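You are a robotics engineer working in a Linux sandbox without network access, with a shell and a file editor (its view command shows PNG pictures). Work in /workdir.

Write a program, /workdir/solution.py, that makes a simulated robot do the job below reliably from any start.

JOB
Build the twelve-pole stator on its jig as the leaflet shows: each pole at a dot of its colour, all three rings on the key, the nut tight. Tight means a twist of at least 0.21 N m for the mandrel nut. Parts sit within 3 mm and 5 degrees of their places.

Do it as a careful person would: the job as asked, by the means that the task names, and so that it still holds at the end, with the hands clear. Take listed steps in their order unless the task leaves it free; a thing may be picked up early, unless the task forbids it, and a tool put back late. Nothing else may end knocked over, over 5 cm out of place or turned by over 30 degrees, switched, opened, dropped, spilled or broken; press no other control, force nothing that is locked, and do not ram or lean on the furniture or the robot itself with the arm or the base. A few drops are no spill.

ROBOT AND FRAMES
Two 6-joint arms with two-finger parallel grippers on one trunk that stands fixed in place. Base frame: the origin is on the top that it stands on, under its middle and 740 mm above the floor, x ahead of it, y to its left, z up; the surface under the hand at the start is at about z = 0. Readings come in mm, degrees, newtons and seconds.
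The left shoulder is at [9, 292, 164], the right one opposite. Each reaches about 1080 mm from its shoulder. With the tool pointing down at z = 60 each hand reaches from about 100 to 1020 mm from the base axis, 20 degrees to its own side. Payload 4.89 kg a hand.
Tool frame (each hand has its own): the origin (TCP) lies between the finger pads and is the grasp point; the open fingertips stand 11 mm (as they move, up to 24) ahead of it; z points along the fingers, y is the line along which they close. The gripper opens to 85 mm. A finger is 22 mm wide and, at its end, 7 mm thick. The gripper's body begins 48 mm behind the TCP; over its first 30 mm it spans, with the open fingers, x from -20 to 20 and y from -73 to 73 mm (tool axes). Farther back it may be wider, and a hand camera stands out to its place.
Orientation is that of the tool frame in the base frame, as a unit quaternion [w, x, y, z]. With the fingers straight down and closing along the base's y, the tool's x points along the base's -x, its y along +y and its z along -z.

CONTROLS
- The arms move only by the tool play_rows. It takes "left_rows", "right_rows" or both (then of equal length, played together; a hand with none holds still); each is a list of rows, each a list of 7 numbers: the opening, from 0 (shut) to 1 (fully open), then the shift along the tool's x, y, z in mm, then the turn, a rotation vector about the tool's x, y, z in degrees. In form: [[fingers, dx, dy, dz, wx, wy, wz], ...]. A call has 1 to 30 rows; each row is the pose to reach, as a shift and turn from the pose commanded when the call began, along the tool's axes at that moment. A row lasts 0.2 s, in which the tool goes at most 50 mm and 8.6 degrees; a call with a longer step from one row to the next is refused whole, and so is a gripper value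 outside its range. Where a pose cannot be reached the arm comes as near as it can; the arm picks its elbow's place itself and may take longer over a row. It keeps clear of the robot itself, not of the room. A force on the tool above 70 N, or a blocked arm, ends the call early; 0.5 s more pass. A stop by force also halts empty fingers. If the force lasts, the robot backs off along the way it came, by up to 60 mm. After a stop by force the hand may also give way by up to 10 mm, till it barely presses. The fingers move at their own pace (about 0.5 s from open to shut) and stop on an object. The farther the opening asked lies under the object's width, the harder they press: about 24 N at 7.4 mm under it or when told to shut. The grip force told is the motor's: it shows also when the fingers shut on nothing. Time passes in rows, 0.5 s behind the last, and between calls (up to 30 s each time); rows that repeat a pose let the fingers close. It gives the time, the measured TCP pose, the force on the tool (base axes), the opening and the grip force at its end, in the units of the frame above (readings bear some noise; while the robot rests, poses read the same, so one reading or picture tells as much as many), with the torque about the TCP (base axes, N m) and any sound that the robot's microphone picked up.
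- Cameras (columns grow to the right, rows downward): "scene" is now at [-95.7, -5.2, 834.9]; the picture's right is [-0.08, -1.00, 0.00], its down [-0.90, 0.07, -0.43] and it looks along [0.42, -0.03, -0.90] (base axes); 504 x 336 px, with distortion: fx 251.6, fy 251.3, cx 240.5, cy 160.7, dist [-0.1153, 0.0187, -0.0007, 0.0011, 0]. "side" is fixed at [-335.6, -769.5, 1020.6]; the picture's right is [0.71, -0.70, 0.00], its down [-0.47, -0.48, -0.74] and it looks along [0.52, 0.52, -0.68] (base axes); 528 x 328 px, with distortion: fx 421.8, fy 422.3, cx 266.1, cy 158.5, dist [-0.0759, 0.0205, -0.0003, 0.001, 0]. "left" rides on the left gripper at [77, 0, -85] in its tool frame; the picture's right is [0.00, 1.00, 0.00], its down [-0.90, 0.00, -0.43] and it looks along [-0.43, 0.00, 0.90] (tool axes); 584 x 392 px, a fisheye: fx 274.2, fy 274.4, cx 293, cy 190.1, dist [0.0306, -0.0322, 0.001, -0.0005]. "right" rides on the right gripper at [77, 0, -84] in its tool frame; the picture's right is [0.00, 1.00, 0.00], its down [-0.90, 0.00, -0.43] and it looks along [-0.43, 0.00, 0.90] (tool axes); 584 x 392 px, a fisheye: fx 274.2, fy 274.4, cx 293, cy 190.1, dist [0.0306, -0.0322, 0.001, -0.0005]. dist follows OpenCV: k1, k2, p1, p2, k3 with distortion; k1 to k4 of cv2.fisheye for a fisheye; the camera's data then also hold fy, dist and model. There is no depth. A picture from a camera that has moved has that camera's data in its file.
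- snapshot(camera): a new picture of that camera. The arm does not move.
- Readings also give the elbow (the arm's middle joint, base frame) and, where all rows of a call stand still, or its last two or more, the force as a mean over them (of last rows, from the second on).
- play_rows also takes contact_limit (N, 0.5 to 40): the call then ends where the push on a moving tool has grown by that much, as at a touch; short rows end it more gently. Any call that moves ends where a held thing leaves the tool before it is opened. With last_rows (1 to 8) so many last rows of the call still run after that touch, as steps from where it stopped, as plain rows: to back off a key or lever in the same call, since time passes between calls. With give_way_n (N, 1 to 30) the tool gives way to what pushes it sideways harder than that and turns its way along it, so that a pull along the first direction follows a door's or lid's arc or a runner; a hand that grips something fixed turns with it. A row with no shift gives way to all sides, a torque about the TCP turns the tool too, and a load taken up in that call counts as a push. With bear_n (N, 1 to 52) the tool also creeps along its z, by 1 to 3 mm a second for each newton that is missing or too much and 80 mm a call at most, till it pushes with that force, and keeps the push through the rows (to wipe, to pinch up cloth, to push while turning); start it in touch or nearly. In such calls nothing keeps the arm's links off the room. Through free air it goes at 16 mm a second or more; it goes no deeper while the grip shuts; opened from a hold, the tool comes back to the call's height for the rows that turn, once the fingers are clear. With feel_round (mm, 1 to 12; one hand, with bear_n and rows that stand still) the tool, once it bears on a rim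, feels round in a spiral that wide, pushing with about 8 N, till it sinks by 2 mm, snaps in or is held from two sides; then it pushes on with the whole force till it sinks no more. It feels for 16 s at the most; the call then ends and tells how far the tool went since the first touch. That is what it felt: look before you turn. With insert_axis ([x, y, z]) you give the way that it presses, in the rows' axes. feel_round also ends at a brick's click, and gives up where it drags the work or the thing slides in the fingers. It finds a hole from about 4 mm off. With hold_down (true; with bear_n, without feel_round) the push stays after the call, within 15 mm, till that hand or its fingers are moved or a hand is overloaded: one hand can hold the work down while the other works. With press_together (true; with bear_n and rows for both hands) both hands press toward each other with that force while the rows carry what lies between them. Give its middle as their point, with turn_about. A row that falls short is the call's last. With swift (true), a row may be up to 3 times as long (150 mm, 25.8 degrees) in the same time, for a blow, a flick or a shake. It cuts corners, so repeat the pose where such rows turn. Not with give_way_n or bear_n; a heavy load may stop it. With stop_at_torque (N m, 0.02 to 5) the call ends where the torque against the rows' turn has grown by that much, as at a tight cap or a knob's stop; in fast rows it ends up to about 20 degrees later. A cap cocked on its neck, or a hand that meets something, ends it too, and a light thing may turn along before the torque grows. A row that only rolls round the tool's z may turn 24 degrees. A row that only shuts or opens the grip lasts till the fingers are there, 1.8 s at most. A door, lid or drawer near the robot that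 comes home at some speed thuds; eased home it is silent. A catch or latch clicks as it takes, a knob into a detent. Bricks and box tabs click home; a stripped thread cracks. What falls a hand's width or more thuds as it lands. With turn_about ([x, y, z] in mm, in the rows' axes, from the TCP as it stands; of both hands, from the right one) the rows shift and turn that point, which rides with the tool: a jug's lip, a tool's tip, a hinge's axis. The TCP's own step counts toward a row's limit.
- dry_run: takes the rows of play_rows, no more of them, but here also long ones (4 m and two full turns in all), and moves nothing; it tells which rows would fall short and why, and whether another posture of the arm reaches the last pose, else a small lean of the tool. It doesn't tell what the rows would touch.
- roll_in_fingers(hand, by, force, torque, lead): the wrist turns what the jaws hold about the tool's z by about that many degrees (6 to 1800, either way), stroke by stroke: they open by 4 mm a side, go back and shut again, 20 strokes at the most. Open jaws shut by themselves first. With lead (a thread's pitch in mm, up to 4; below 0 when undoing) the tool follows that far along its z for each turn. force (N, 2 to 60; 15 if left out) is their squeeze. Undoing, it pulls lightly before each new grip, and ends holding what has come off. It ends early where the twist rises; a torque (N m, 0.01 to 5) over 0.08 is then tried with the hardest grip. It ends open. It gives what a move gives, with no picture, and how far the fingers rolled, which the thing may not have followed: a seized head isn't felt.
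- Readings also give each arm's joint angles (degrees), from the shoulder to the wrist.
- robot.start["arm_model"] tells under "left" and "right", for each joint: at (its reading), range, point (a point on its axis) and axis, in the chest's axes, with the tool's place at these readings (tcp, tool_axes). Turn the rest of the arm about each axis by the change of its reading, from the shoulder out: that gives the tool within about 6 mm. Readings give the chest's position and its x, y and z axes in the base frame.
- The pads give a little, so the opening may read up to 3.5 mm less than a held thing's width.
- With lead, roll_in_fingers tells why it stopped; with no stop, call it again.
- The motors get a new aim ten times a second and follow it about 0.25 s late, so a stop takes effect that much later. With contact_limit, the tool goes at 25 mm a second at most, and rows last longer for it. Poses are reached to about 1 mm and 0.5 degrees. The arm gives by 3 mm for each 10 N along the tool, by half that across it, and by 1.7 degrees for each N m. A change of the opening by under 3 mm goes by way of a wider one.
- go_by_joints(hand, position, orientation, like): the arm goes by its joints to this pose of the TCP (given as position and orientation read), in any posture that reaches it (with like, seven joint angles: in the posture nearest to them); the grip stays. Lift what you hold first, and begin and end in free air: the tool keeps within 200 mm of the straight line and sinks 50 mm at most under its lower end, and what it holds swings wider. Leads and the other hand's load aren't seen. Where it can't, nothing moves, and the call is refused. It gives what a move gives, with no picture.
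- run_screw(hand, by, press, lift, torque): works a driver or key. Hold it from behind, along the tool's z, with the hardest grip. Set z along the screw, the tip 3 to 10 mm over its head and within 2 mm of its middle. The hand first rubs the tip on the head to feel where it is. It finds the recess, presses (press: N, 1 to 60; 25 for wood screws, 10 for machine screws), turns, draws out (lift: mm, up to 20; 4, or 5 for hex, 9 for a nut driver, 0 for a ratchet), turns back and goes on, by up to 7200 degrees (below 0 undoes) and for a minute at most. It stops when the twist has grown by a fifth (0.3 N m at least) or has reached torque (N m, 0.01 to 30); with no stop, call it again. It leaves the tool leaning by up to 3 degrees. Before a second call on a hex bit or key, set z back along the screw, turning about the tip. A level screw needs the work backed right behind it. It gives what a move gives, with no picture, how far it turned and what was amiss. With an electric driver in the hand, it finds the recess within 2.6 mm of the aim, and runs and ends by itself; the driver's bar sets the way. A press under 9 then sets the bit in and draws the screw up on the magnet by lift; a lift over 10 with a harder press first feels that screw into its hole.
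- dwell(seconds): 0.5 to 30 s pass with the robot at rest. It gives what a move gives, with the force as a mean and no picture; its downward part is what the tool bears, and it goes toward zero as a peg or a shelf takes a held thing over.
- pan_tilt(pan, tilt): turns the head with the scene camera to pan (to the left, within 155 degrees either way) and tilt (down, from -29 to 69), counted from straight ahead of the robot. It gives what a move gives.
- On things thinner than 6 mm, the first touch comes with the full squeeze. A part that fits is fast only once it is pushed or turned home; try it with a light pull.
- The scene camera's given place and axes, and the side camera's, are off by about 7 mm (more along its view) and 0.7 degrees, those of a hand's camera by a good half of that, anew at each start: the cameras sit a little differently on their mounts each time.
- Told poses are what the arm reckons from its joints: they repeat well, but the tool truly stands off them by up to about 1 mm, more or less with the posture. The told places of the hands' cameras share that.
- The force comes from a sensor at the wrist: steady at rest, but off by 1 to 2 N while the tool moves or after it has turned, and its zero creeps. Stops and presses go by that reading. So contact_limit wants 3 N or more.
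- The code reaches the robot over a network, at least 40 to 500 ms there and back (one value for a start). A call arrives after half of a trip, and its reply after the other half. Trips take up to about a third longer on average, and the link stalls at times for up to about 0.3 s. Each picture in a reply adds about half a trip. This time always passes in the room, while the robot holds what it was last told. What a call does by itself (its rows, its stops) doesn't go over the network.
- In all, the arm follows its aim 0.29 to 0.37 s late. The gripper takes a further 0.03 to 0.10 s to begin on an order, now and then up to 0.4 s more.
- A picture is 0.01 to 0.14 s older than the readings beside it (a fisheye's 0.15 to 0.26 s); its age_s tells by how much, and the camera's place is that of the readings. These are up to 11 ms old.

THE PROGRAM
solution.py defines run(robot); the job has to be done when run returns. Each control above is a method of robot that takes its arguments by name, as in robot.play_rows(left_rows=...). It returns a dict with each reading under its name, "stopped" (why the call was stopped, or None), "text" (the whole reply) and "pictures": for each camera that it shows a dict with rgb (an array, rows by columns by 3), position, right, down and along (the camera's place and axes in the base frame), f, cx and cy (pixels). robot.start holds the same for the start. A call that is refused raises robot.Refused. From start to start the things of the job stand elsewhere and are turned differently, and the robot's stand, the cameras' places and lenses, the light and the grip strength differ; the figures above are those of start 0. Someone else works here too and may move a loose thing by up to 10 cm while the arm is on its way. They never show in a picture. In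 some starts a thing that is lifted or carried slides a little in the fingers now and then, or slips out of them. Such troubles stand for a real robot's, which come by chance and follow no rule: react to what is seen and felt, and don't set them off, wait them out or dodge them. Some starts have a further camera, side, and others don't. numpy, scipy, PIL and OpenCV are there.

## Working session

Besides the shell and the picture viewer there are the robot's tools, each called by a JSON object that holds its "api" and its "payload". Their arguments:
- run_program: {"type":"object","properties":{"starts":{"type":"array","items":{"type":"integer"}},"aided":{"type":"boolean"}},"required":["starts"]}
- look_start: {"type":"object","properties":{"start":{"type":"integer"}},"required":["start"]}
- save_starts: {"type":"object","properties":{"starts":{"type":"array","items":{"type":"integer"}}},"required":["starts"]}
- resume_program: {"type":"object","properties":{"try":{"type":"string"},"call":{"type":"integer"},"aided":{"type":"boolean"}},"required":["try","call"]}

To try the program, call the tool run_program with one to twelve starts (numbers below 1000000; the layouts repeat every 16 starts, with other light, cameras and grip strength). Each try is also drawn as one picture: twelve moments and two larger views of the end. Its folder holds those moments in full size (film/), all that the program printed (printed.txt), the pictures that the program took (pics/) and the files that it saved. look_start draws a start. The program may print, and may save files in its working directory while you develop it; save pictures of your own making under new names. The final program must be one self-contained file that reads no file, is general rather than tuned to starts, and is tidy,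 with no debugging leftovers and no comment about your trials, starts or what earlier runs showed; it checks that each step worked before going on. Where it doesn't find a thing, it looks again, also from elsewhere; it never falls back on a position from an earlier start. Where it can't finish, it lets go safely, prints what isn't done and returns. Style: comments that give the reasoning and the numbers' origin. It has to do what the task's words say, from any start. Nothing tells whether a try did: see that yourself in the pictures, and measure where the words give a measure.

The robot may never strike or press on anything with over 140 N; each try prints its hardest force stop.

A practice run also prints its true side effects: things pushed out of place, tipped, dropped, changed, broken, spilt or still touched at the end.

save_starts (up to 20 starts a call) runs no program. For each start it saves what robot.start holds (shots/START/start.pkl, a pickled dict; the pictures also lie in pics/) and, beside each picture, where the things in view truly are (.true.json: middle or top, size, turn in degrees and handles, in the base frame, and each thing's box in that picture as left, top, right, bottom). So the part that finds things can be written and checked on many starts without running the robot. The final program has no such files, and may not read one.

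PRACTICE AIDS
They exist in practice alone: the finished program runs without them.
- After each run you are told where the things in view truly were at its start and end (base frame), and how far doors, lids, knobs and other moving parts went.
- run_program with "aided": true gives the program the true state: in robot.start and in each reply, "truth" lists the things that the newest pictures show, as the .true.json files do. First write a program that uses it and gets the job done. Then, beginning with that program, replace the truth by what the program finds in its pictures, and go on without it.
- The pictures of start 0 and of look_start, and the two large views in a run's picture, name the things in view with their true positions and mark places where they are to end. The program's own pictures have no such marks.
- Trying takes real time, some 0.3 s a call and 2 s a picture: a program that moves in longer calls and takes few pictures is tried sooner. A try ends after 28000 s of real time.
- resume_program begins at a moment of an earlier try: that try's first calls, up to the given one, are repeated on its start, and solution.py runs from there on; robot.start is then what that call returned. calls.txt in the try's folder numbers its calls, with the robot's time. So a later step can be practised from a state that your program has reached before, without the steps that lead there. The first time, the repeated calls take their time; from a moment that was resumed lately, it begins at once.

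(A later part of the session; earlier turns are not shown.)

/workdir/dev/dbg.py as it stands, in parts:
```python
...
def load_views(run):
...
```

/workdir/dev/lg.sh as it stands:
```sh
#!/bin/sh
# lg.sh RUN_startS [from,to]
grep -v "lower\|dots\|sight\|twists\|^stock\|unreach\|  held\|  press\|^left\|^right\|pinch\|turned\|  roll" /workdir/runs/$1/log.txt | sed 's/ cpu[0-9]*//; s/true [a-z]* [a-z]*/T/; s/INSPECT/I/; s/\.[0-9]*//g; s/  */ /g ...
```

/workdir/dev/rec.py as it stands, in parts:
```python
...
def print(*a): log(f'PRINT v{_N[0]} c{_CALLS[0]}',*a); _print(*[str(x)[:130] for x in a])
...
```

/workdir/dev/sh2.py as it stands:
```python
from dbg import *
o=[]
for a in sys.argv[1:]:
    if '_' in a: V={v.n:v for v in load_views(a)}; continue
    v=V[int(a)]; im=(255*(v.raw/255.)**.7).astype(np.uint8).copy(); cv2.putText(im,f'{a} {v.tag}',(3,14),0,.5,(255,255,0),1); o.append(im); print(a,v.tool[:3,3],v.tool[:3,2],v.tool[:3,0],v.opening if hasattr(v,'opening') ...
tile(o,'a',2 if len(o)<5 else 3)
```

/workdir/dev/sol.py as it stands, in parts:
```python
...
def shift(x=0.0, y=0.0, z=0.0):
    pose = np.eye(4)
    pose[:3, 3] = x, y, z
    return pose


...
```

{"api": "run_program", "payload": {"starts": [16,17,18,19,21,23,24,26,27,28,29], "aided": true}}

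```text
start 16: the program ran to its end; ended at 4205 s after 8693 calls; force stops 0; side effects: none; picture: runs/024_start16/film.png
truly, at the start (base frame, mm): slotted hub middle [316.0, 361.0, 10.0], turned -127.0 degrees; red pole middle [299.0, -254.0, 25.0], turned 178.0 degrees; yellow pole middle [292.0, 255.0, 25.0], turned -150.0 degrees; blue pole middle [266.0, 155.0, 25.0], turned -82.0 degrees; red pole middle [131.0, -134.0, 21.0], turned -60.0 degrees; yellow pole middle [283.0, 92.0, 21.0], turned 84.0 degrees; blue pole middle [256.0, -309.0, 25.0], turned -157.0 degrees; red pole middle [126.0, -55.0, 21.0], turned -47.0 degrees; yellow pole middle [307.0, 205.0, 25.0], turned -180.0 degrees; blue pole middle [299.0, -429.0, 21.0], turned 113.0 degrees; red pole middle [94.0, 266.0, 21.0], turned -90.0 degrees; yellow pole middle [175.0, -268.0, 21.0], turned -118.0 degrees; blue pole middle [312.0, -200.0, 25.0], turned 8.0 degrees; locking flange middle [419.0, -71.0, 9.0], turned -124.0 degrees; star ring middle [428.0, -178.0, 5.0], turned -104.0 degrees; terminal ring middle [492.0, -301.0, 9.0], turned 168.0 degrees
truly, at the end (base frame, mm): slotted hub middle [275.0, -30.0, 28.0], turned 90.0 degrees; red pole middle [237.0, -40.0, 31.0], turned -165.0 degrees; yellow pole middle [248.0, -57.0, 31.0], turned -135.0 degrees; blue pole middle [265.0, -68.0, 31.0], turned -106.0 degrees; red pole middle [313.0, -20.0, 31.0], turned 14.0 degrees; yellow pole middle [248.0, -2.0, 31.0], turned 135.0 degrees; blue pole middle [238.0, -20.0, 31.0], turned 165.0 degrees; red pole middle [285.0, -68.0, 31.0], turned -75.0 degrees; yellow pole middle [302.0, -2.0, 31.0], turned 45.0 degrees; blue pole middle [168.0, -418.0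, 15.0], turned 43.0 degrees; red pole middle [265.0, 8.0, 31.0], turned 106.0 degrees; yellow pole middle [303.0, -57.0, 31.0], turned -45.0 degrees; blue pole middle [313.0, -40.0, 31.0], turned -15.0 degrees; locking flange middle [419.0, -71.0, 9.0], turned -124.0 degrees; star ring middle [428.0, -178.0, 5.0], turned -104.0 degrees; terminal ring middle [492.0, -301.0, 9.0], turned 168.0 degrees
yellow: it has slid in the fingers
blue: stopped in row 9 (left hand): the held thing left the tool
blue: the right arm fell short
Stopped: there is no place to set a part down.
Not built in: 1 x blue pole, 1 x flange, 1 x star ring, 1 x terminal ring, 1 x nut

start 17: the program ran to its end; ended at 2076 s after 988 calls; force stops 0; side effects: none; picture: runs/024_start17/film.png
truly, at the start (base frame, mm): slotted hub middle [378.0, 34.0, 10.0], turned 32.0 degrees; red pole middle [333.0, -302.0, 25.0], turned -178.0 degrees; yellow pole middle [351.0, 270.0, 25.0], turned 174.0 degrees; blue pole middle [276.0, 215.0, 25.0], turned 174.0 degrees; red pole middle [213.0, -95.0, 22.0], turned 64.0 degrees; yellow pole middle [174.0, -13.0, 21.0], turned 109.0 degrees; blue pole middle [174.0, -253.0, 21.0], turned 129.0 degrees; red pole middle [131.0, 154.0, 21.0], turned -151.0 degrees; yellow pole middle [367.0, 211.0, 25.0], turned 114.0 degrees; blue pole middle [353.0, -341.0, 25.0], turned -87.0 degrees; red pole middle [53.0, 104.0, 21.0], turned -125.0 degrees; yellow pole middle [286.0, -295.0, 25.0], turned 88.0 degrees; blue pole middle [346.0, -218.0, 25.0], turned -123.0 degrees; locking flange middle [459.0, 190.0, 9.0], turned -11.0 degrees; star ring middle [374.0, -77.0, 5.0], turned 84.0 degrees; terminal ring middle [458.0,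 -195.0, 9.0], turned -126.0 degrees
truly, at the end (base frame, mm): red pole middle [313.0, -20.0, 31.0], turned 17.0 degrees; yellow pole middle [303.0, -58.0, 31.0], turned -45.0 degrees; blue pole middle [237.0, -20.0, 31.0], turned 166.0 degrees; red pole middle [265.0, 8.0, 31.0], turned 106.0 degrees; yellow pole middle [303.0, -2.0, 31.0], turned 45.0 degrees; blue pole middle [285.0, 8.0, 31.0], turned 75.0 degrees; red pole middle [238.0, -41.0, 31.0], turned -165.0 degrees; yellow pole middle [247.0, -58.0, 31.0], turned -136.0 degrees; blue pole middle [313.0, -40.0, 31.0], turned -15.0 degrees; red pole middle [285.0, -68.0, 31.0], turned -75.0 degrees; yellow pole middle [247.0, -3.0, 31.0], turned 135.0 degrees; blue pole middle [265.0, -68.0, 31.0], turned -105.0 degrees; locking flange middle [275.0, -30.0, 47.0], turned 90.0 degrees; star ring middle [275.0, -30.0, 59.0], turned 90.0 degrees; terminal ring middle [275.0, -30.0, 73.0], turned 90.0 degrees; mandrel nut middle [275.0, -30.0, 84.0], turned 23.0 degrees
The stator is built and its nut is tight.

start 18: the program ran to its end; ended at 1724 s after 956 calls; force stops 0; side effects: none; picture: runs/024_start18/film.png
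truly, at the start (base frame, mm): slotted hub middle [351.0, 36.0, 10.0], turned 39.0 degrees; red pole middle [257.0, -265.0, 25.0], turned 180.0 degrees; yellow pole middle [163.0, 337.0, 21.0], turned 24.0 degrees; blue pole middle [190.0, 236.0, 25.0], turned -125.0 degrees; red pole middle [154.0, -109.0, 21.0], turned 82.0 degrees; yellow pole middle [249.0, 128.0, 25.0], turned -126.0 degrees; blue pole middle [78.0, -177.0, 21.0], turned -149.0 degrees; red pole middle [197.0, 136.0, 25.0], turned -179.0 degrees; yellow pole middle [249.0, 224.0, 25.0], turned 14.0 degrees; blue pole middle [257.0, -327.0, 25.0], turned 180.0 degrees; red pole middle [-19.0, 230.0, 21.0], turned -94.0 degrees; yellow pole middle [54.0, -250.0, 21.0], turned -56.0 degrees; blue pole middle [302.0, -78.0, 21.0], turned -2.0 degrees; locking flange middle [365.0, 244.0, 9.0], turned 5.0 degrees; star ring middle [391.0, -102.0, 5.0], turned -157.0 degrees; terminal ring middle [380.0, -242.0, 9.0], turned 103.0 degrees
truly, at the end (base frame, mm): slotted hub middle [225.0, -30.0, 28.0], turned 90.0 degrees; red pole middle [188.0, -40.0, 31.0], turned -165.0 degrees; yellow pole middle [253.0, -58.0, 31.0], turned -45.0 degrees; blue pole middle [215.0, -67.0, 31.0], turned -105.0 degrees; red pole middle [215.0, 8.0, 31.0], turned 104.0 degrees; yellow pole middle [198.0, -57.0, 31.0], turned -135.0 degrees; blue pole middle [235.0, 8.0, 31.0], turned 75.0 degrees; red pole middle [263.0, -20.0, 31.0], turned 14.0 degrees; yellow pole middle [253.0, -2.0, 31.0], turned 44.0 degrees; blue pole middle [188.0, -20.0, 31.0], turned 165.0 degrees; red pole middle [235.0, -68.0, 31.0], turned -75.0 degrees; yellow pole middle [197.0, -3.0, 31.0], turned 136.0 degrees; blue pole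 middle [263.0, -40.0, 31.0], turned -15.0 degrees; locking flange middle [225.0, -30.0, 47.0], turned 90.0 degrees; star ring middle [225.0, -30.0, 59.0], turned 90.0 degrees; terminal ring middle [225.0, -30.0, 73.0], turned 90.0 degrees
The stator is built and its nut is tight.

start 19: the program ran to its end; ended at 2124 s after 1143 calls; force stops 0; side effects: none; picture: runs/024_start19/film.png
truly, at the start (base frame, mm): slotted hub middle [385.0, -37.0, 10.0], turned 43.0 degrees; red pole middle [307.0, -265.0, 25.0], turned 180.0 degrees; yellow pole middle [316.0, 296.0, 25.0], turned 105.0 degrees; blue pole middle [256.0, 211.0, 25.0], turned -157.0 degrees; red pole middle [157.0, -153.0, 21.0], turned 38.0 degrees; yellow pole middle [338.0, 153.0, 25.0], turned 175.0 degrees; blue pole middle [107.0, -249.0, 21.0], turned -154.0 degrees; red pole middle [132.0, 110.0, 21.0], turned 97.0 degrees; yellow pole middle [344.0, 215.0, 25.0], turned 175.0 degrees; blue pole middle [342.0, -439.0, 21.0], turned -156.0 degrees; red pole middle [155.0, 211.0, 21.0], turned -144.0 degrees; yellow pole middle [75.0, -181.0, 21.0], turned 148.0 degrees; blue pole middle [281.0, -181.0, 25.0], turned 2.0 degrees; locking flange middle [459.0, 257.0, 9.0], turned 71.0 degrees; star ring middle [434.0, -195.0, 5.0], turned 61.0 degrees; terminal ring middle [414.0, -300.0, 9.0], turned 106.0 degrees
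truly, at the end (base frame, mm): red pole middle [238.0, -40.0, 31.0], turned -165.0 degrees; yellow pole middle [303.0, -58.0, 31.0], turned -45.0 degrees; blue pole middle [237.0, -20.0, 31.0], turned 165.0 degrees; red pole middle [313.0, -20.0, 31.0], turned 15.0 degrees; yellow pole middle [248.0, -3.0, 31.0], turned 135.0 degrees; blue pole middle [285.0, 7.0, 31.0], turned 75.0 degrees; red pole middle [265.0, 8.0, 31.0], turned 105.0 degrees; yellow pole middle [248.0, -58.0, 31.0], turned -135.0 degrees; blue pole middle [265.0, -68.0, 31.0], turned -106.0 degrees; red pole middle [285.0, -68.0, 31.0], turned -74.0 degrees; yellow pole middle [303.0, -2.0, 31.0], turned 45.0 degrees; blue pole middle [313.0, -40.0, 31.0], turned -15.0 degrees; locking flange middle [275.0, -30.0, 47.0], turned 90.0 degrees; star ring middle [275.0, -30.0, 59.0], turned 90.0 degrees; terminal ring middle [275.0, -30.0, 73.0], turned 90.0 degrees; mandrel nut middle [275.0, -30.0, 84.0], turned -4.0 degrees
red: stopped in row 1 (right hand): the held thing left the tool
yellow: it has slid in the fingers
blue: stopped in row 9 (right hand): the held thing left the tool
star ring: stopped in row 1 (right hand): the held thing left the tool
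nut: it has slid in the fingers
The stator is built and its nut is tight.

start 21: the program ran to its end; ended at 2760 s after 1526 calls; force stops 0; side effects: none; picture: runs/024_start21/film.png
truly, at the start (base frame, mm): slotted hub middle [449.0, 155.0, 10.0], turned -5.0 degrees; red pole middle [387.0, -217.0, 21.0], turned 61.0 degrees; yellow pole middle [242.0, 366.0, 21.0], turned -130.0 degrees; blue pole middle [154.0, 111.0, 21.0], turned 77.0 degrees; red pole middle [257.0, -243.0, 25.0], turned -130.0 degrees; yellow pole middle [307.0, 143.0, 25.0], turned 180.0 degrees; blue pole middle [367.0, -330.0, 21.0], turned -124.0 degrees; red pole middle [337.0, 63.0, 21.0], turned 20.0 degrees; yellow pole middle [321.0, 190.0, 25.0], turned 103.0 degrees; blue pole middle [276.0, -425.0, 21.0], turned 139.0 degrees; red pole middle [261.0, 247.0, 25.0], turned 13.0 degrees; yellow pole middle [247.0, -305.0, 25.0], turned 146.0 degrees; blue pole middle [307.0, -203.0, 25.0], turned 180.0 degrees; locking flange middle [410.0, 260.0, 9.0], turned -72.0 degrees; star ring middle [370.0, -75.0, 5.0], turned -10.0 degrees; terminal ring middle [456.0, -300.0, 9.0], turned 7.0 degrees
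truly, at the end (base frame, mm): slotted hub middle [275.0, -30.0, 28.0], turned 90.0 degrees; red pole middle [265.0, 8.0, 31.0], turned 105.0 degrees; yellow pole middle [248.0, -58.0, 31.0], turned -134.0 degrees; blue pole middle [313.0, -40.0, 31.0], turned -15.0 degrees; red pole middle [238.0, -40.0, 31.0], turned -165.0 degrees; yellow pole middle [303.0, -2.0, 31.0], turned 45.0 degrees; blue pole middle [265.0, -68.0, 31.0], turned -104.0 degrees; red pole middle [313.0, -20.0, 31.0], turned 15.0 degrees; yellow pole middle [248.0, -3.0, 31.0], turned 136.0 degrees; blue pole middle [238.0, -20.0, 31.0], turned 165.0 degrees; red pole middle [285.0, -68.0, 31.0], turned -76.0 degrees; yellow pole middle [303.0, -58.0, 31.0], turned -46.0 degrees; blue pole middle [285.0, 8.0, 31.0], turned 76.0 degrees; locking flange middle [275.0, -30.0, 47.0], turned 90.0 degrees; star ring middle [275.0, -30.0, 59.0], turned 90.0 degrees; terminal ring middle [275.0, -30.0, 73.0], turned 90.0 degrees
yellow: stopped in row 2 (right hand): the held thing left the tool
yellow: stopped in row 15 (right hand): the held thing left the tool
yellow: stopped in row 9 (left hand): the held thing left the tool
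yellow: a finger met something
yellow: a finger met something
yellow: a finger met something
yellow: a finger met something
yellow: a finger met something
yellow: a finger met something
yellow: a finger met something
yellow: a finger met something
yellow: a finger met something
yellow: the fingers missed it
The stator is built and its nut is tight.

start 23: the program ran to its end; ended at 1907 s after 1128 calls; force stops 8, the hardest at 96 N; side effects: none; picture: runs/024_start23/film.png
truly, at the start (base frame, mm): slotted hub middle [481.0, 298.0, 10.0], turned 85.0 degrees; red pole middle [329.0, -289.0, 25.0], turned -72.0 degrees; yellow pole middle [371.0, 363.0, 21.0], turned 121.0 degrees; blue pole middle [55.0, 175.0, 21.0], turned -149.0 degrees; red pole middle [268.0, -201.0, 25.0], turned 164.0 degrees; yellow pole middle [324.0, 120.0, 25.0], turned -115.0 degrees; blue pole middle [234.0, -321.0, 25.0], turned 164.0 degrees; red pole middle [135.0, 83.0, 21.0], turned 99.0 degrees; yellow pole middle [311.0, 216.0, 25.0], turned 46.0 degrees; blue pole middle [315.0, -355.0, 25.0], turned 135.0 degrees; red pole middle [246.0, 375.0, 21.0], turned 37.0 degrees; yellow pole middle [255.0, -243.0, 25.0], turned -123.0 degrees; blue pole middle [361.0, -204.0, 25.0], turned -159.0 degrees; locking flange middle [406.0, -17.0, 9.0], turned -78.0 degrees; star ring middle [462.0, -131.0, 5.0], turned 41.0 degrees; terminal ring middle [458.0, -249.0, 9.0], turned -68.0 degrees
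truly, at the end (base frame, mm): slotted hub middle [275.0, -30.0, 28.0], turned 90.0 degrees; red pole middle [286.0, -68.0, 31.0], turned -75.0 degrees; yellow pole middle [303.0, -57.0, 31.0], turned -44.0 degrees; blue pole middle [313.0, -40.0, 31.0], turned -15.0 degrees; red pole middle [265.0, 8.0, 31.0], turned 106.0 degrees; yellow pole middle [248.0, -58.0, 31.0], turned -135.0 degrees; blue pole middle [265.0, -68.0, 31.0], turned -105.0 degrees; red pole middle [237.0, -40.0, 31.0], turned -166.0 degrees; yellow pole middle [247.0, -3.0, 31.0], turned 136.0 degrees; blue pole middle [285.0, 8.0, 31.0], turned 76.0 degrees; red pole middle [313.0, -19.0, 31.0], turned 15.0 degrees; yellow pole middle [303.0, -2.0, 31.0], turned 45.0 degrees; blue pole middle [237.0, -20.0, 31.0], turned 164.0 degrees; locking flange middle [275.0, -30.0, 47.0], turned 92.0 degrees; star ring middle [275.0, -30.0, 59.0], turned 90.0 degrees; terminal ring middle [275.0, -30.0, 73.0], turned 90.0 degrees
hub: it has slid in the fingers
hub: stopped in row 5 (left hand): the force on the tool passed its limit at 96 N (the readings are from after the stop)
hub: stopped in row 4 (left hand): the force on the tool passed its limit at 70 N (the readings are from after the stop)
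hub: stopped in row 4 (left hand): the force on the tool passed its limit at 70 N (the readings are from after the stop)
hub: stopped in row 4 (left hand): the force on the tool passed its limit at 82 N (the readings are from after the stop)
hub: stopped in row 4 (left hand): the force on the tool passed its limit at 70 N (the readings are from after the stop)
hub: stopped in row 4 (left hand): the force on the tool passed its limit at 70 N (the readings are from after the stop)
hub: stopped in row 4 (left hand): the force on the tool passed its limit at 70 N (the readings are from after the stop)
hub: stopped in row 4 (left hand): the force on the tool passed its limit at 70 N (the readings are from after the stop)
hub: stopped in row 5 (left hand): the held thing left the tool
red: stopped in row 1 (left hand): the held thing left the tool
yellow: stopped in row 2 (right hand): the held thing left the tool
The stator is built and its nut is tight.

start 24: the program ran to its end; ended at 2094 s after 1185 calls; force stops 0; side effects: none; picture: runs/024_start24/film.png
truly, at the start (base frame, mm): slotted hub middle [122.0, 53.0, 10.0], turned 8.0 degrees; red pole middle [307.0, -215.0, 25.0], turned 180.0 degrees; yellow pole middle [330.0, 340.0, 25.0], turned 177.0 degrees; blue pole middle [233.0, 289.0, 25.0], turned -71.0 degrees; red pole middle [239.0, -153.0, 25.0], turned 180.0 degrees; yellow pole middle [398.0, 6.0, 21.0], turned 78.0 degrees; blue pole middle [67.0, -260.0, 21.0], turned -81.0 degrees; red pole middle [170.0, 140.0, 21.0], turned 30.0 degrees; yellow pole middle [342.0, 281.0, 25.0], turned -117.0 degrees; blue pole middle [272.0, -291.0, 25.0], turned -156.0 degrees; red pole middle [83.0, 168.0, 21.0], turned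 162.0 degrees; yellow pole middle [119.0, -216.0, 21.0], turned 55.0 degrees; blue pole middle [282.0, -174.0, 25.0], turned 179.0 degrees; locking flange middle [506.0, 249.0, 9.0], turned 87.0 degrees; star ring middle [420.0, -133.0, 5.0], turned -76.0 degrees; terminal ring middle [452.0, -235.0, 9.0], turned 58.0 degrees
truly, at the end (base frame, mm): slotted hub middle [275.0, 20.0, 28.0], turned 90.0 degrees; red pole middle [265.0, 58.0, 31.0], turned 106.0 degrees; yellow pole middle [247.0, 47.0, 31.0], turned 137.0 degrees; blue pole middle [265.0, -18.0, 31.0], turned -104.0 degrees; red pole middle [285.0, -18.0, 31.0], turned -77.0 degrees; yellow pole middle [302.0, 48.0, 31.0], turned 45.0 degrees; blue pole middle [313.0, 10.0, 31.0], turned -16.0 degrees; red pole middle [312.0, 30.0, 31.0], turned 15.0 degrees; yellow pole middle [248.0, -8.0, 31.0], turned -135.0 degrees; blue pole middle [237.0, 29.0, 31.0], turned 167.0 degrees; red pole middle [237.0, 9.0, 31.0], turned -164.0 degrees; yellow pole middle [303.0, -8.0, 31.0], turned -46.0 degrees; blue pole middle [285.0, 58.0, 31.0], turned 76.0 degrees; locking flange middle [275.0, 20.0, 47.0], turned 90.0 degrees; star ring middle [275.0, 20.0, 59.0], turned 90.0 degrees; terminal ring middle [275.0, 20.0, 73.0], turned 90.0 degrees
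blue: stopped in row 15 (left hand): the held thing left the tool
flange: stopped in row 15 (left hand): the held thing left the tool
terminal ring: stopped in row 3 (right hand): the held thing left the tool
The stator is built and its nut is tight.

start 26: the program ran to its end; ended at 1970 s after 982 calls; force stops 0; side effects: none; picture: runs/024_start26/film.png
truly, at the start (base frame, mm): slotted hub middle [133.0, 37.0, 10.0], turned -128.0 degrees; red pole middle [257.0, -232.0, 25.0], turned 154.0 degrees; yellow pole middle [364.0, 340.0, 25.0], turned -163.0 degrees; blue pole middle [318.0, 261.0, 25.0], turned -163.0 degrees; red pole middle [199.0, -145.0, 25.0], turned 167.0 degrees; yellow pole middle [337.0, 86.0, 21.0], turned 53.0 degrees; blue pole middle [356.0, -417.0, 21.0], turned 85.0 degrees; red pole middle [357.0, 157.0, 21.0], turned 2.0 degrees; yellow pole middle [383.0, 281.0, 25.0], turned -163.0 degrees; blue pole middle [417.0, -370.0, 21.0], turned -170.0 degrees; red pole middle [173.0, 219.0, 21.0], turned 131.0 degrees; yellow pole middle [185.0, -206.0, 25.0], turned 167.0 degrees; blue pole middle [249.0, -175.0, 25.0], turned 139.0 degrees; locking flange middle [420.0, 29.0, 9.0], turned 7.0 degrees; star ring middle [459.0, -133.0, 5.0], turned -55.0 degrees; terminal ring middle [559.0, -205.0, 9.0], turned 24.0 degrees
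truly, at the end (base frame, mm): slotted hub middle [275.0, 20.0, 28.0], turned 90.0 degrees; red pole middle [285.0, -18.0, 31.0], turned -75.0 degrees; yellow pole middle [247.0, -7.0, 31.0], turned -135.0 degrees; blue pole middle [237.0, 30.0, 31.0], turned 165.0 degrees; red pole middle [237.0, 10.0, 31.0], turned -164.0 degrees; yellow pole middle [302.0, 47.0, 31.0], turned 45.0 degrees; blue pole middle [285.0, 58.0, 31.0], turned 75.0 degrees; red pole middle [313.0, 30.0, 31.0], turned 15.0 degrees; yellow pole middle [248.0, 47.0, 31.0], turned 135.0 degrees; blue pole middle [265.0, -18.0, 31.0], turned -105.0 degrees; red pole middle [265.0, 57.0, 31.0], turned 105.0 degrees; yellow pole middle [302.0, -8.0, 31.0], turned -46.0 degrees; blue pole middle [313.0, 9.0, 31.0], turned -15.0 degrees; locking flange middle [275.0, 20.0, 47.0], turned 90.0 degrees; star ring middle [275.0, 20.0, 59.0], turned 90.0 degrees; terminal ring middle [275.0, 20.0, 73.0], turned 90.0 degrees
red: it is not where it was
yellow: it has slid in the fingers
blue: it has slid in the fingers
The stator is built and its nut is tight.

start 27: the program ran to its end; ended at 1998 s after 1080 calls; force stops 0; side effects: none; picture: runs/024_start27/film.png
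truly, at the start (base frame, mm): slotted hub middle [424.0, 235.0, 10.0], turned 105.0 degrees; red pole middle [196.0, -220.0, 25.0], turned 173.0 degrees; yellow pole middle [299.0, 286.0, 25.0], turned -180.0 degrees; blue pole middle [57.0, 85.0, 21.0], turned 62.0 degrees; red pole middle [175.0, -157.0, 25.0], turned -86.0 degrees; yellow pole middle [299.0, 147.0, 25.0], turned 5.0 degrees; blue pole middle [262.0, -360.0, 21.0], turned -53.0 degrees; red pole middle [130.0, -65.0, 21.0], turned -62.0 degrees; yellow pole middle [316.0, 214.0, 25.0], turned 24.0 degrees; blue pole middle [428.0, -357.0, 21.0], turned 1.0 degrees; red pole middle [210.0, 300.0, 25.0], turned -83.0 degrees; yellow pole middle [148.0, -214.0, 25.0], turned 50.0 degrees; blue pole middle [338.0, -256.0, 21.0], turned -159.0 degrees; locking flange middle [404.0, 83.0, 9.0], turned 93.0 degrees; star ring middle [456.0, -74.0, 5.0], turned 174.0 degrees; terminal ring middle [447.0, -282.0, 9.0], turned -178.0 degrees
truly, at the end (base frame, mm): slotted hub middle [275.0, -30.0, 28.0], turned 90.0 degrees; red pole middle [237.0, -40.0, 31.0], turned -165.0 degrees; yellow pole middle [247.0, -57.0, 31.0], turned -137.0 degrees; blue pole middle [265.0, -68.0, 31.0], turned -104.0 degrees; red pole middle [285.0, -68.0, 31.0], turned -76.0 degrees; yellow pole middle [302.0, -2.0, 31.0], turned 45.0 degrees; blue pole middle [312.0, -40.0, 31.0], turned -15.0 degrees; red pole middle [313.0, -20.0, 31.0], turned 14.0 degrees; yellow pole middle [302.0, -57.0, 31.0], turned -45.0 degrees; blue pole middle [285.0, 8.0, 31.0], turned 75.0 degrees; red pole middle [265.0, 8.0, 31.0], turned 104.0 degrees; yellow pole middle [247.0, -2.0, 31.0], turned 135.0 degrees; blue pole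 middle [237.0, -20.0, 31.0], turned 165.0 degrees; locking flange middle [275.0, -30.0, 47.0], turned 90.0 degrees; star ring middle [275.0, -30.0, 59.0], turned 92.0 degrees; terminal ring middle [275.0, -30.0, 73.0], turned 91.0 degrees
hub: it has slid in the fingers
red: it is not where it was
terminal ring: stopped in row 20 (right hand): the held thing left the tool
nut: stopped in row 1 (right hand): the held thing left the tool
The stator is built and its nut is tight.

start 28: the program ran to its end; ended at 1851 s after 969 calls; force stops 0; side effects: none; picture: runs/024_start28/film.png
truly, at the start (base frame, mm): slotted hub middle [399.0, 46.0, 10.0], turned 90.0 degrees; red pole middle [301.0, -283.0, 25.0], turned 86.0 degrees; yellow pole middle [291.0, 271.0, 25.0], turned -148.0 degrees; blue pole middle [135.0, 204.0, 21.0], turned 6.0 degrees; red pole middle [152.0, -69.0, 21.0], turned -85.0 degrees; yellow pole middle [322.0, 50.0, 21.0], turned 19.0 degrees; blue pole middle [239.0, -327.0, 25.0], turned 180.0 degrees; red pole middle [120.0, 45.0, 21.0], turned -168.0 degrees; yellow pole middle [258.0, 177.0, 25.0], turned 154.0 degrees; blue pole middle [307.0, -327.0, 25.0], turned 180.0 degrees; red pole middle [157.0, 252.0, 21.0], turned 165.0 degrees; yellow pole middle [221.0, -231.0, 25.0], turned 47.0 degrees; blue pole middle [372.0, -179.0, 21.0], turned 111.0 degrees; locking flange middle [428.0, 185.0, 9.0], turned 177.0 degrees; star ring middle [389.0, -78.0, 5.0], turned -130.0 degrees; terminal ring middle [453.0, -225.0, 9.0], turned -130.0 degrees
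truly, at the end (base frame, mm): slotted hub middle [275.0, -30.0, 28.0], turned 90.0 degrees; red pole middle [265.0, 8.0, 31.0], turned 105.0 degrees; yellow pole middle [248.0, -58.0, 31.0], turned -135.0 degrees; blue pole middle [313.0, -40.0, 31.0], turned -15.0 degrees; red pole middle [285.0, -68.0, 31.0], turned -75.0 degrees; yellow pole middle [303.0, -2.0, 31.0], turned 46.0 degrees; blue pole middle [265.0, -67.0, 31.0], turned -105.0 degrees; red pole middle [237.0, -40.0, 31.0], turned -165.0 degrees; yellow pole middle [248.0, -2.0, 31.0], turned 135.0 degrees; blue pole middle [237.0, -20.0, 31.0], turned 164.0 degrees; red pole middle [313.0, -20.0, 31.0], turned 13.0 degrees; yellow pole middle [303.0, -57.0, 31.0], turned -44.0 degrees; blue pole middle [285.0, 8.0, 31.0], turned 75.0 degrees; locking flange middle [275.0, -30.0, 47.0], turned 90.0 degrees; star ring middle [275.0, -30.0, 59.0], turned 90.0 degrees; terminal ring middle [275.0, -30.0, 73.0], turned 90.0 degrees
red: it has slid in the fingers
yellow: it is not where it was
The stator is built and its nut is tight.

start 29: the program ran to its end; ended at 1757 s after 977 calls; force stops 0; side effects: none; picture: runs/024_start29/film.png
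truly, at the start (base frame, mm): slotted hub middle [372.0, 79.0, 10.0], turned -75.0 degrees; red pole middle [280.0, -224.0, 25.0], turned -155.0 degrees; yellow pole middle [349.0, 328.0, 21.0], turned 78.0 degrees; blue pole middle [210.0, 254.0, 25.0], turned -108.0 degrees; red pole middle [104.0, -160.0, 21.0], turned 139.0 degrees; yellow pole middle [286.0, 179.0, 25.0], turned -4.0 degrees; blue pole middle [2.0, -230.0, 21.0], turned 110.0 degrees; red pole middle [190.0, 140.0, 25.0], turned 92.0 degrees; yellow pole middle [258.0, 247.0, 25.0], turned 178.0 degrees; blue pole middle [255.0, -317.0, 25.0], turned 108.0 degrees; red pole middle [105.0, 192.0, 21.0], turned 147.0 degrees; yellow pole middle [180.0, -211.0, 25.0], turned 143.0 degrees; blue pole middle [283.0, -130.0, 21.0], turned -17.0 degrees; locking flange middle [97.0, -2.0, 9.0], turned -178.0 degrees; star ring middle [380.0, -111.0, 5.0], turned -104.0 degrees; terminal ring middle [364.0, -216.0, 9.0], turned 88.0 degrees
truly, at the end (base frame, mm): slotted hub middle [225.0, -30.0, 28.0], turned 89.0 degrees; red pole middle [235.0, -68.0, 31.0], turned -75.0 degrees; yellow pole middle [198.0, -3.0, 31.0], turned 137.0 degrees; blue pole middle [214.0, -68.0, 31.0], turned -106.0 degrees; red pole middle [263.0, -20.0, 31.0], turned 17.0 degrees; yellow pole middle [252.0, -58.0, 31.0], turned -44.0 degrees; blue pole middle [235.0, 7.0, 31.0], turned 75.0 degrees; red pole middle [215.0, 8.0, 31.0], turned 105.0 degrees; yellow pole middle [197.0, -57.0, 31.0], turned -137.0 degrees; blue pole middle [188.0, -20.0, 31.0], turned 165.0 degrees; red pole middle [187.0, -40.0, 31.0], turned -165.0 degrees; yellow pole middle [253.0, -3.0, 31.0], turned 45.0 degrees; blue pole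 middle [262.0, -41.0, 31.0], turned -15.0 degrees; locking flange middle [225.0, -30.0, 47.0], turned 89.0 degrees; star ring middle [225.0, -30.0, 59.0], turned 90.0 degrees; terminal ring middle [225.0, -30.0, 73.0], turned 91.0 degrees
hub: it has slid in the fingers
The stator is built and its nut is tight.
```

```bash
cd /workdir; grep -v "^stock" runs/024_start23/log.txt | sed -n 1,22p | cut -c1-200; sed -n 100,150p runs/024_start23/calls.txt | tr '\n' ';'
```

```text
left [-6.97  1.55 -8.26 -0.28  0.51 -0.51] [275.23 -30.28   0.24] -179.89
right [-3.92  4.1   1.22 -0.22  0.07  0.13] [274.86 -30.24   0.05] 179.93
INSPECT v24 c100 cpu35 left hub [481.55 297.6    9.85] 175 0 true slotted hub [481.0, 298.0, 10.0] y85.0 t0
  grasp c110 [-0.09 -0.16 24.65] slant 0 0 58.0 69.0 True
  held 2.8 [-0.5  0.2  5.4] 2.1 [1.86 0.58] TRUE v25 [ 0.3 -0.   5.5] yaw 2 t0
PRINT v26 c115 hub: it has slid in the fingers
  set down c124 [ 140.13 -160.22   16.9 ]
INSPECT v28 c136 cpu42 left hub [ 140.25 -159.85    9.99] -177 0 true slotted hub [140.0, -160.0, 10.0] y93.0 t0
  grasp c146 [ 0.12  0.07 24.89] slant 0 0 58.0 69.0 True
  held 0.2 [-0.4  0.1  0.1] 0.3 [1.93 0.61] TRUE v29 [-0.4 -0.3  0.3] yaw 0 t0
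  dots 8 [-0.16  0.15]
  lower False 75.0 [ 0.22 -0.46  0.41 -0.14  0.08  0.27] [-0.12 -0.42 -3.49] 58.0
  lower False 65.0 [-0.18 -0.05  0.21 -0.14  0.08  0.27] [ 0.29 -0.12 -2.98] 58.0
PRINT v30 c155 hub: stopped in row 5 (left hand): the force on the tool passed its limit at 96 N (the readings are from after the stop)
PRINT v30 c159 hub: stopped in row 4 (left hand): the force on the tool passed its limit at 70 N (the readings are from after the stop)
PRINT v30 c163 hub: stopped in row 4 (left hand): the force on the tool passed its limit at 70 N (the readings are from after the stop)
PRINT v30 c167 hub: stopped in row 4 (left hand): the force on the tool passed its limit at 82 N (the readings are from after the stop)
PRINT v30 c171 hub: stopped in row 4 (left hand): the force on the tool passed its limit at 70 N (the readings are from after the stop)
PRINT v30 c175 hub: stopped in row 4 (left hand): the force on the tool passed its limit at 70 N (the readings are from after the stop)
PRINT v30 c179 hub: stopped in row 4 (left hand): the force on the tool passed its limit at 70 N (the readings are from after the stop)
PRINT v30 c183 hub: stopped in row 4 (left hand): the force on the tool passed its limit at 70 N (the readings are from after the stop)
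PRINT v30 c187 hub: stopped in row 5 (left hand): the held thing left the tool
100 160.0 s snapshot;101 161.8 s dry_run;102 162.0 s dry_run;103 166.3 s play_rows;104 167.2 s go_by_joints;105 167.3 s snapshot;106 169.3 s play_rows;107 172.2 s play_rows;108 173.7 s play_rows;109 174.8 s play_rows;110 176.1 s play_rows;111 176.2 s dry_run;112 176.4 s dry_run;113 181.1 s play_rows;114 181.9 s go_by_joints;115 182.0 s snapshot;116 184.7 s play_rows;117 184.8 s dry_run;118 185.0 s dry_run;119 188.7 s play_rows;120 189.6 s go_by_joints;121 192.1 s play_rows;122 194.9 s play_rows;123 196.4 s play_rows;124 197.9 s play_rows;125 200.2 s dry_run;126 202.1 s play_rows;127 202.3 s dry_run;128 207.0 s play_rows;129 207.1 s dry_run;130 208.0 s play_rows;131 208.1 s snapshot;132 208.4 s dry_run;133 213.1 s play_rows;134 213.2 s dry_run;135 214.3 s play_rows;136 214.4 s snapshot;137 216.9 s dry_run;138 217.1 s dry_run;139 220.4 s play_rows;140 221.3 s go_by_joints;141 221.4 s snapshot;142 223.2 s play_rows;143 226.1 s play_rows;144 227.6 s play_rows;145 228.9 s play_rows;146 230.2 s play_rows;147 230.3 s dry_run;148 230.4 s dry_run;149 234.1 s play_rows;150 235.0 s go_by_joints;
```

View /workdir/runs/024_start23/film.png

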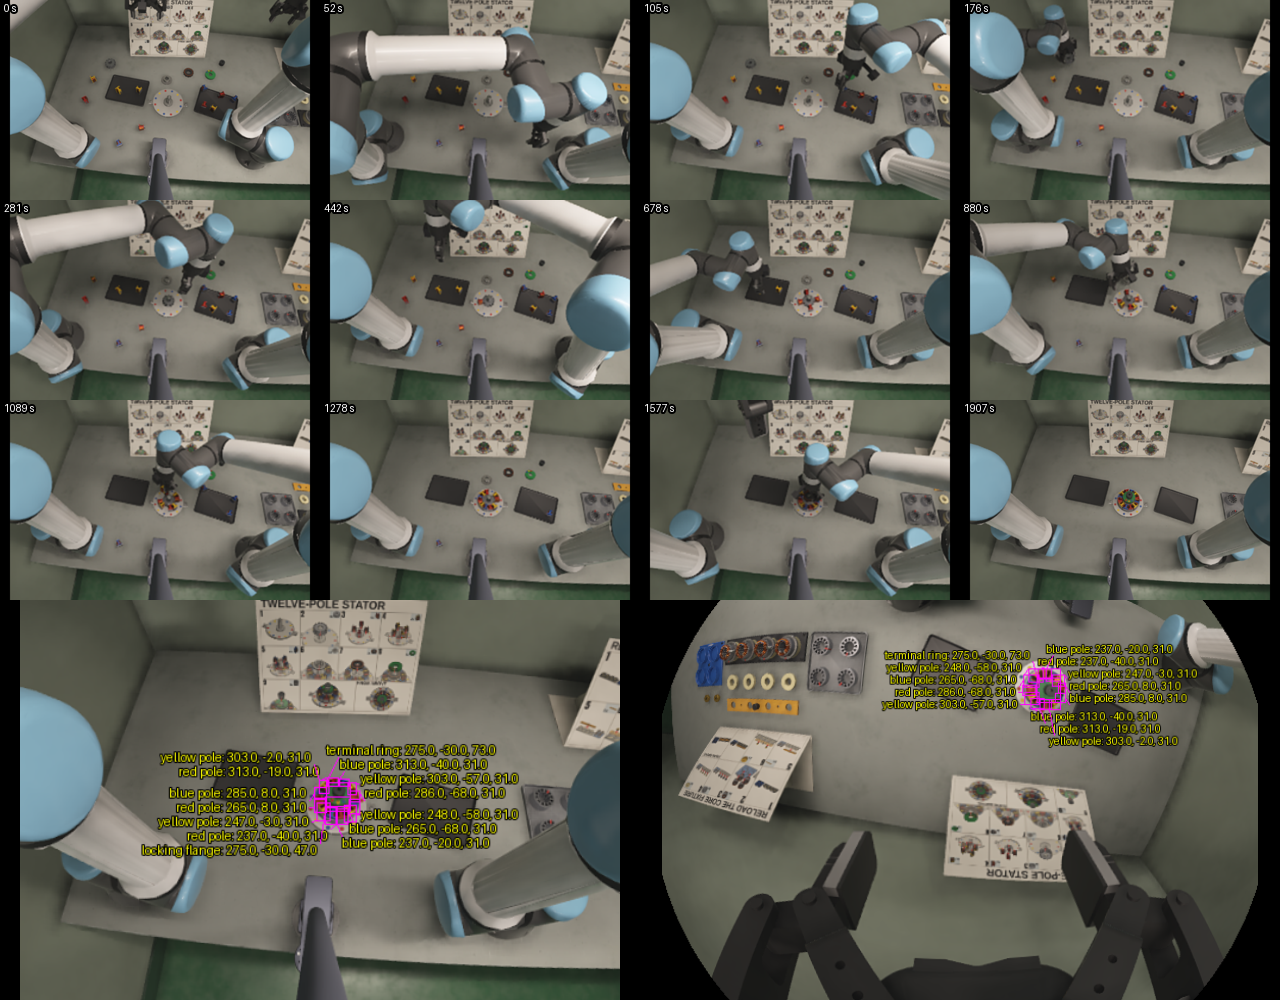

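```bash
cd /workdir; grep -v "^stock" runs/024_start23/log.txt | sed -n 23,32p | cut -c1-200; sed -n 151,190p runs/024_start23/calls.txt | tr '\n' ';'; ls runs/024_start23/film; echo; sh dev/lg.sh 024_start16 | tail -12; grep -c unreach runs/024_start16/log.txt; grep -n "fell short" -A4 runs/024_start16/log.txt | cut -c1-250;  grep -n "fell short" -B4 runs/024_start16/log.txt | cut -c1-250
```

```text
comb v35 [('hub', array([275., -30.,  27.]), 1, 0.85, 'true slotted hub [275.0, -30.0, 28.0] y90.0 t0')]
  press -0.5 [-1.53  0.98  7.56]
  sight hub [ 0.6 -0.4 -0.1] [1.93 0.57 1.  ]
INSPECT v38 c222 cpu67 left red [ 289.57 -222.02   24.62] 168 0 true red pole [291.0, -222.0, 25.0] y168.0 t0
  grasp c232 [ 0.    0.53 57.22] slant 0 0 20.8 31.6 True
PRINT v39 c235 red: stopped in row 1 (left hand): the held thing left the tool
INSPECT v43 c250 cpu82 left red [ 302.05 -216.54   23.67] 149 0 true red pole [303.0, -217.0, 25.0] y149.0 t0
  grasp c260 [-0.   -0.06 57.1 ] slant 0 0 20.8 31.6 True
  held 0.3 [-0.7  0.1  0.7] 0.3 [1.55 0.58] TRUE v44 [-0.  -0.1 -0.2] yaw 0 t0
  dots 9 [ 0.12 -0.13]
151 235.1 s snapshot;152 238.6 s play_rows;153 241.1 s play_rows;154 243.0 s play_rows;155 244.5 s play_rows;156 245.8 s play_rows;157 245.9 s dry_run;158 246.1 s dry_run;159 247.4 s play_rows;160 248.7 s play_rows;161 248.8 s dry_run;162 249.0 s dry_run;163 250.2 s play_rows;164 251.5 s play_rows;165 251.7 s dry_run;166 251.8 s dry_run;167 253.1 s play_rows;168 254.3 s play_rows;169 254.5 s dry_run;170 254.7 s dry_run;171 256.0 s play_rows;172 257.3 s play_rows;173 257.4 s dry_run;174 257.6 s dry_run;175 258.9 s play_rows;176 260.2 s play_rows;177 260.4 s dry_run;178 260.5 s dry_run;179 261.8 s play_rows;180 263.1 s play_rows;181 263.3 s dry_run;182 263.4 s dry_run;183 264.8 s play_rows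;184 266.1 s play_rows;185 266.2 s dry_run;186 266.4 s dry_run;187 267.9 s play_rows;188 269.2 s play_rows;189 269.4 s dry_run;190 274.1 s play_rows;00_0s.png
01_52s.png
02_105s.png
03_176s.png
04_281s.png
05_442s.png
06_678s.png
07_880s.png
08_1089s.png
09_1278s.png
10_1577s.png
11_1907s.png

I v90 left blue [ 298 -428 21] 114 0 T [299, -429, 21] y113 t0
 grasp [ 0 0 57] slant 0 0 20 31 True
PRINT v91 blue:  9 (left hand): the held thing left the tool
I v95 right blue [265 154 24] -82 0 T [266, 155, 25] y-82 t0
 grasp [-0 -0 57] slant 0 0 20 31 True
I v102 left blue [ 255 -309 24] -157 0 T [256, -309, 25] y-157 t0
 grasp [ 0 0 57] slant 0 0 20 31 True
I v122 right blue [ 163 -421 13] -149 91 T [164, -422, 15] y-138 t90
PRINT v123 blue: the right arm fell short
PRINT v123 Stopped: there is no place to set a part down
PRINT v123 Not built in: 1 x blue pole, 1 x flange, 1 x star ring, 1 x terminal ring, 1 x nut
END 1057
3937
169:PRINT v123 c841 blue: the right arm fell short
170-  unreachable [ 300.77 -264.17   57.81] (row 1: the arm would meet the robot's body; short by 20.0 mm and 0.0 degrees; another posture of the arm reac
171-  unreachable [ 277.4  -248.58   57.81] (row 1: the arm would meet the robot's body; short by 20.0 mm and 0.0 degrees; another posture of the arm reac
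172-  unreachable [ 249.36 -246.77   57.81] (row 1: the arm would meet the robot's body; short by 20.0 mm and 0.0 degrees; another posture of the arm reac
173-  unreachable [ 275.11 -317.1    96.24] (row 1: the arm would meet the robot's body; short by 20.0 mm and 0.0 degrees; another posture of the arm reac
165-  unreachable [ 206.02 -464.45  192.47] (row 6: the arm would meet the robot's body; short by 6.0 mm and 7.0 degrees; no clear posture reaches the las
166-INSPECT v122 c829 cpu213 right blue [ 163.8  -421.82   13.66] -149 91 true blue pole [164.0, -422.0, 15.0] y-138.0 t90
167-  unreachable [ 175.88 -434.19   23.76] (row 1: the arm would meet the robot's body; short by 25.0 mm and 32.0 degrees; no clear posture reaches the l
168-  unreachable [ 173.13 -431.16   23.76] (row 1: the arm would meet the robot's body; short by 27.0 mm and 36.0 degrees; no clear posture reaches the l
169:PRINT v123 c841 blue: the right arm fell short
```

```bash
cd /workdir; sh dev/lg.sh 024_start21 | sed -n 9,62p
```

```text
I v47 right red [262 246 23 ] 13 0 T [261, 247, 25] y13 t0
 grasp [-0 -0 56] slant 0 0 20 31 True
I v53 right yellow [305 142 23] -180 0 T [307, 143, 25] y180 t0
PRINT v54 yellow:  2 (right hand): the held thing left the tool
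I v58 right yellow [306 142 23] -179 0 T [308, 143, 25] y-180 t0
 grasp [ 0 0 57 ] slant 0 0 20 31 True
PRINT v59 yellow:  15 (right hand): the held thing left the tool
I v63 right yellow [241 364 20] -130 0 T [242, 366, 21] y-130 t0
 grasp [ 0 0 57] slant 0 0 20 31 True
I v72 left yellow [321 191 25] 103 0 T [321, 190, 25] y103 t0
 grasp [-0 -0 56] slant 0 0 20 31 True
I v79 left yellow [246 82 16] 47 90 T [246, 82, 18] y47 t90
 grasp [-14 8 20 ] slant 90 1 42 52 False
 set down [260 200 21]
I v82 left yellow [261 202 17] 46 90 T [261, 203, 19] y46 t90
 grasp [-10 0 32] slant 30 60 24 36 False
PRINT v83 yellow:  9 (left hand): the held thing left the tool
I v87 right yellow [267 125 12] 111 90 T [268, 125, 13] y111 t90
PRINT v88 yellow: a finger met something
comb v93 [('yellow', ([271, 125, 27]), 26, 0, 'T [267, 126, 13] y110 t90')]
I v95 left yellow [ 245 -304 24] 146 0 T [247, -305, 25] y146 t0
 grasp [ 0 0 57] slant 0 0 20 31 True
I v103 right yellow [266 126 12] 110 90 T [267, 126, 13] y110 t90
PRINT v104 yellow: a finger met something
comb v109 [('yellow', ([269, 126, 26]), 29, 0, 'T [265, 126, 13] y110 t90')]
I v111 right yellow [264 127 13] 110 91 T [265, 126, 13] y110 t90
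PRINT v112 yellow: a finger met something
I v116 right yellow [263 127 13] 110 91 T [264, 127, 13] y110 t90
PRINT v117 yellow: a finger met something
comb v122 [('yellow', ([268, 126, 26]), 28, 0, 'T [264, 127, 13] y110 t90')]
I v124 right yellow [263 127 12] 110 90 T [264, 127, 13] y110 t90
PRINT v125 yellow: a finger met something
comb v130 [('yellow', ([267, 126, 27]), 27, 0, 'T [264, 127, 13] y110 t90')]
I v132 right yellow [263 127 13] 110 90 T [264, 127, 13] y110 t90
PRINT v133 yellow: a finger met something
comb v138 [('yellow', ([268, 126, 27]), 27, 0, 'T [264, 127, 13] y110 t90')]
I v140 right yellow [263 127 12] 110 91 T [264, 127, 13] y110 t90
PRINT v141 yellow: a finger met something
I v145 right yellow [263 127 13] 110 90 T [264, 127, 13] y110 t90
PRINT v146 yellow: a finger met something
comb v151 [('yellow', ([265, 129, 11]), 89, 0, 'T [265, 128, 13] y110 t90')]
I v153 right yellow [264 129 12] 110 90 T [265, 128, 13] y110 t90
PRINT v154 yellow: a finger met something
comb v159 [('yellow', ([266, 128, 27]), 28, 0, 'T [262, 128, 13] y109 t90')]
I v161 right yellow [262 128 13] 109 90 T [262, 128, 13] y109 t90
PRINT v162 yellow: the fingers missed it
I v166 right yellow [264 125 12] 111 91 T [265, 125, 13] y111 t90
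 grasp [13 12 20 ] slant 90 1 42 52 False
 set down [259 200 12]
I v169 right yellow [260 199 12] 111 90 T [261, 199, 13] y111 t90
 grasp [-1 21 27] slant 45 47 30 41 False
 set down [259 200 25]
I v172 right yellow [260 200 24] 156 0 T [261, 200, 25] y156 t0
 grasp [-0 -0 57 ] slant 0 0 20 31 True
```

```bash
cd /workdir/dev; OMP_NUM_THREADS=1 python sh2.py 024_start16 121 122 024_start21 86 87 103 111; python - <<'E'
from dbg import *
V={v.n:v for v in load_views('024_start21')}
for n in (87,103,111,116,124,132,140,145,153,161,166):
    t=V[n].tool@shift(z=42); print(n,t[:3,3].round(1),'z',t[:3,2].round(2),'y',t[:3,1].round(2))
E
```

```text
121 [ 205.8 -378.6   66.3] [-0.3  -0.3  -0.91] [-0.65 -0.64  0.42] 
122 [ 204.5 -385.6   52.3] [-0.56 -0.5  -0.66] [-0.48 -0.45  0.75] 
86 [291.5 137.1  83.1] [ 0.1   0.04 -0.99] [-0.91 -0.41 -0.1 ] 
87 [309.  126.5  63.2] [-0.73 -0.09 -0.68] [-0.59 -0.41  0.69] 
103 [294.7 120.4  70.7] [-0.55  0.02 -0.83] [ 0.76  0.41 -0.49] 
111 [304.  126.8  62.6] [-0.73 -0.08 -0.68] [-0.6  -0.4   0.69] 
87 [278.4 122.8  34.7] z [-0.73 -0.09 -0.68] y [-0.34  0.91  0.25]
103 [271.6 121.4  35.7] z [-0.55  0.02 -0.83] y [ 0.33 -0.91 -0.25]
111 [273.5 123.3  34. ] z [-0.73 -0.08 -0.68] y [-0.33  0.91  0.24]
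116 [270.5 122.1  35.7] z [-0.34  0.13 -0.93] y [ 0.33 -0.91 -0.25]
124 [263.3 121.1  32.7] z [-0.09  0.23 -0.97] y [ 0.33 -0.91 -0.24]
132 [256.9 118.5  33.6] z [-0.09  0.24 -0.97] y [ 0.33 -0.91 -0.25]
140 [270.2 122.7  32.8] z [-0.09  0.22 -0.97] y [ 0.33 -0.91 -0.24]
145 [266.7 121.4  36.1] z [ 0.16  0.32 -0.94] y [ 0.33 -0.91 -0.25]
153 [282.2 129.   31.5] z [-0.85 -0.18 -0.49] y [-0.34  0.91  0.25]
161 [256.6 119.3  35.8] z [ 0.16  0.32 -0.94] y [ 0.32 -0.91 -0.26]
166 [261.3 134.1  28.1] z [-0.01 -0.01 -1.  ] y [-0.93 -0.36  0.01]
```

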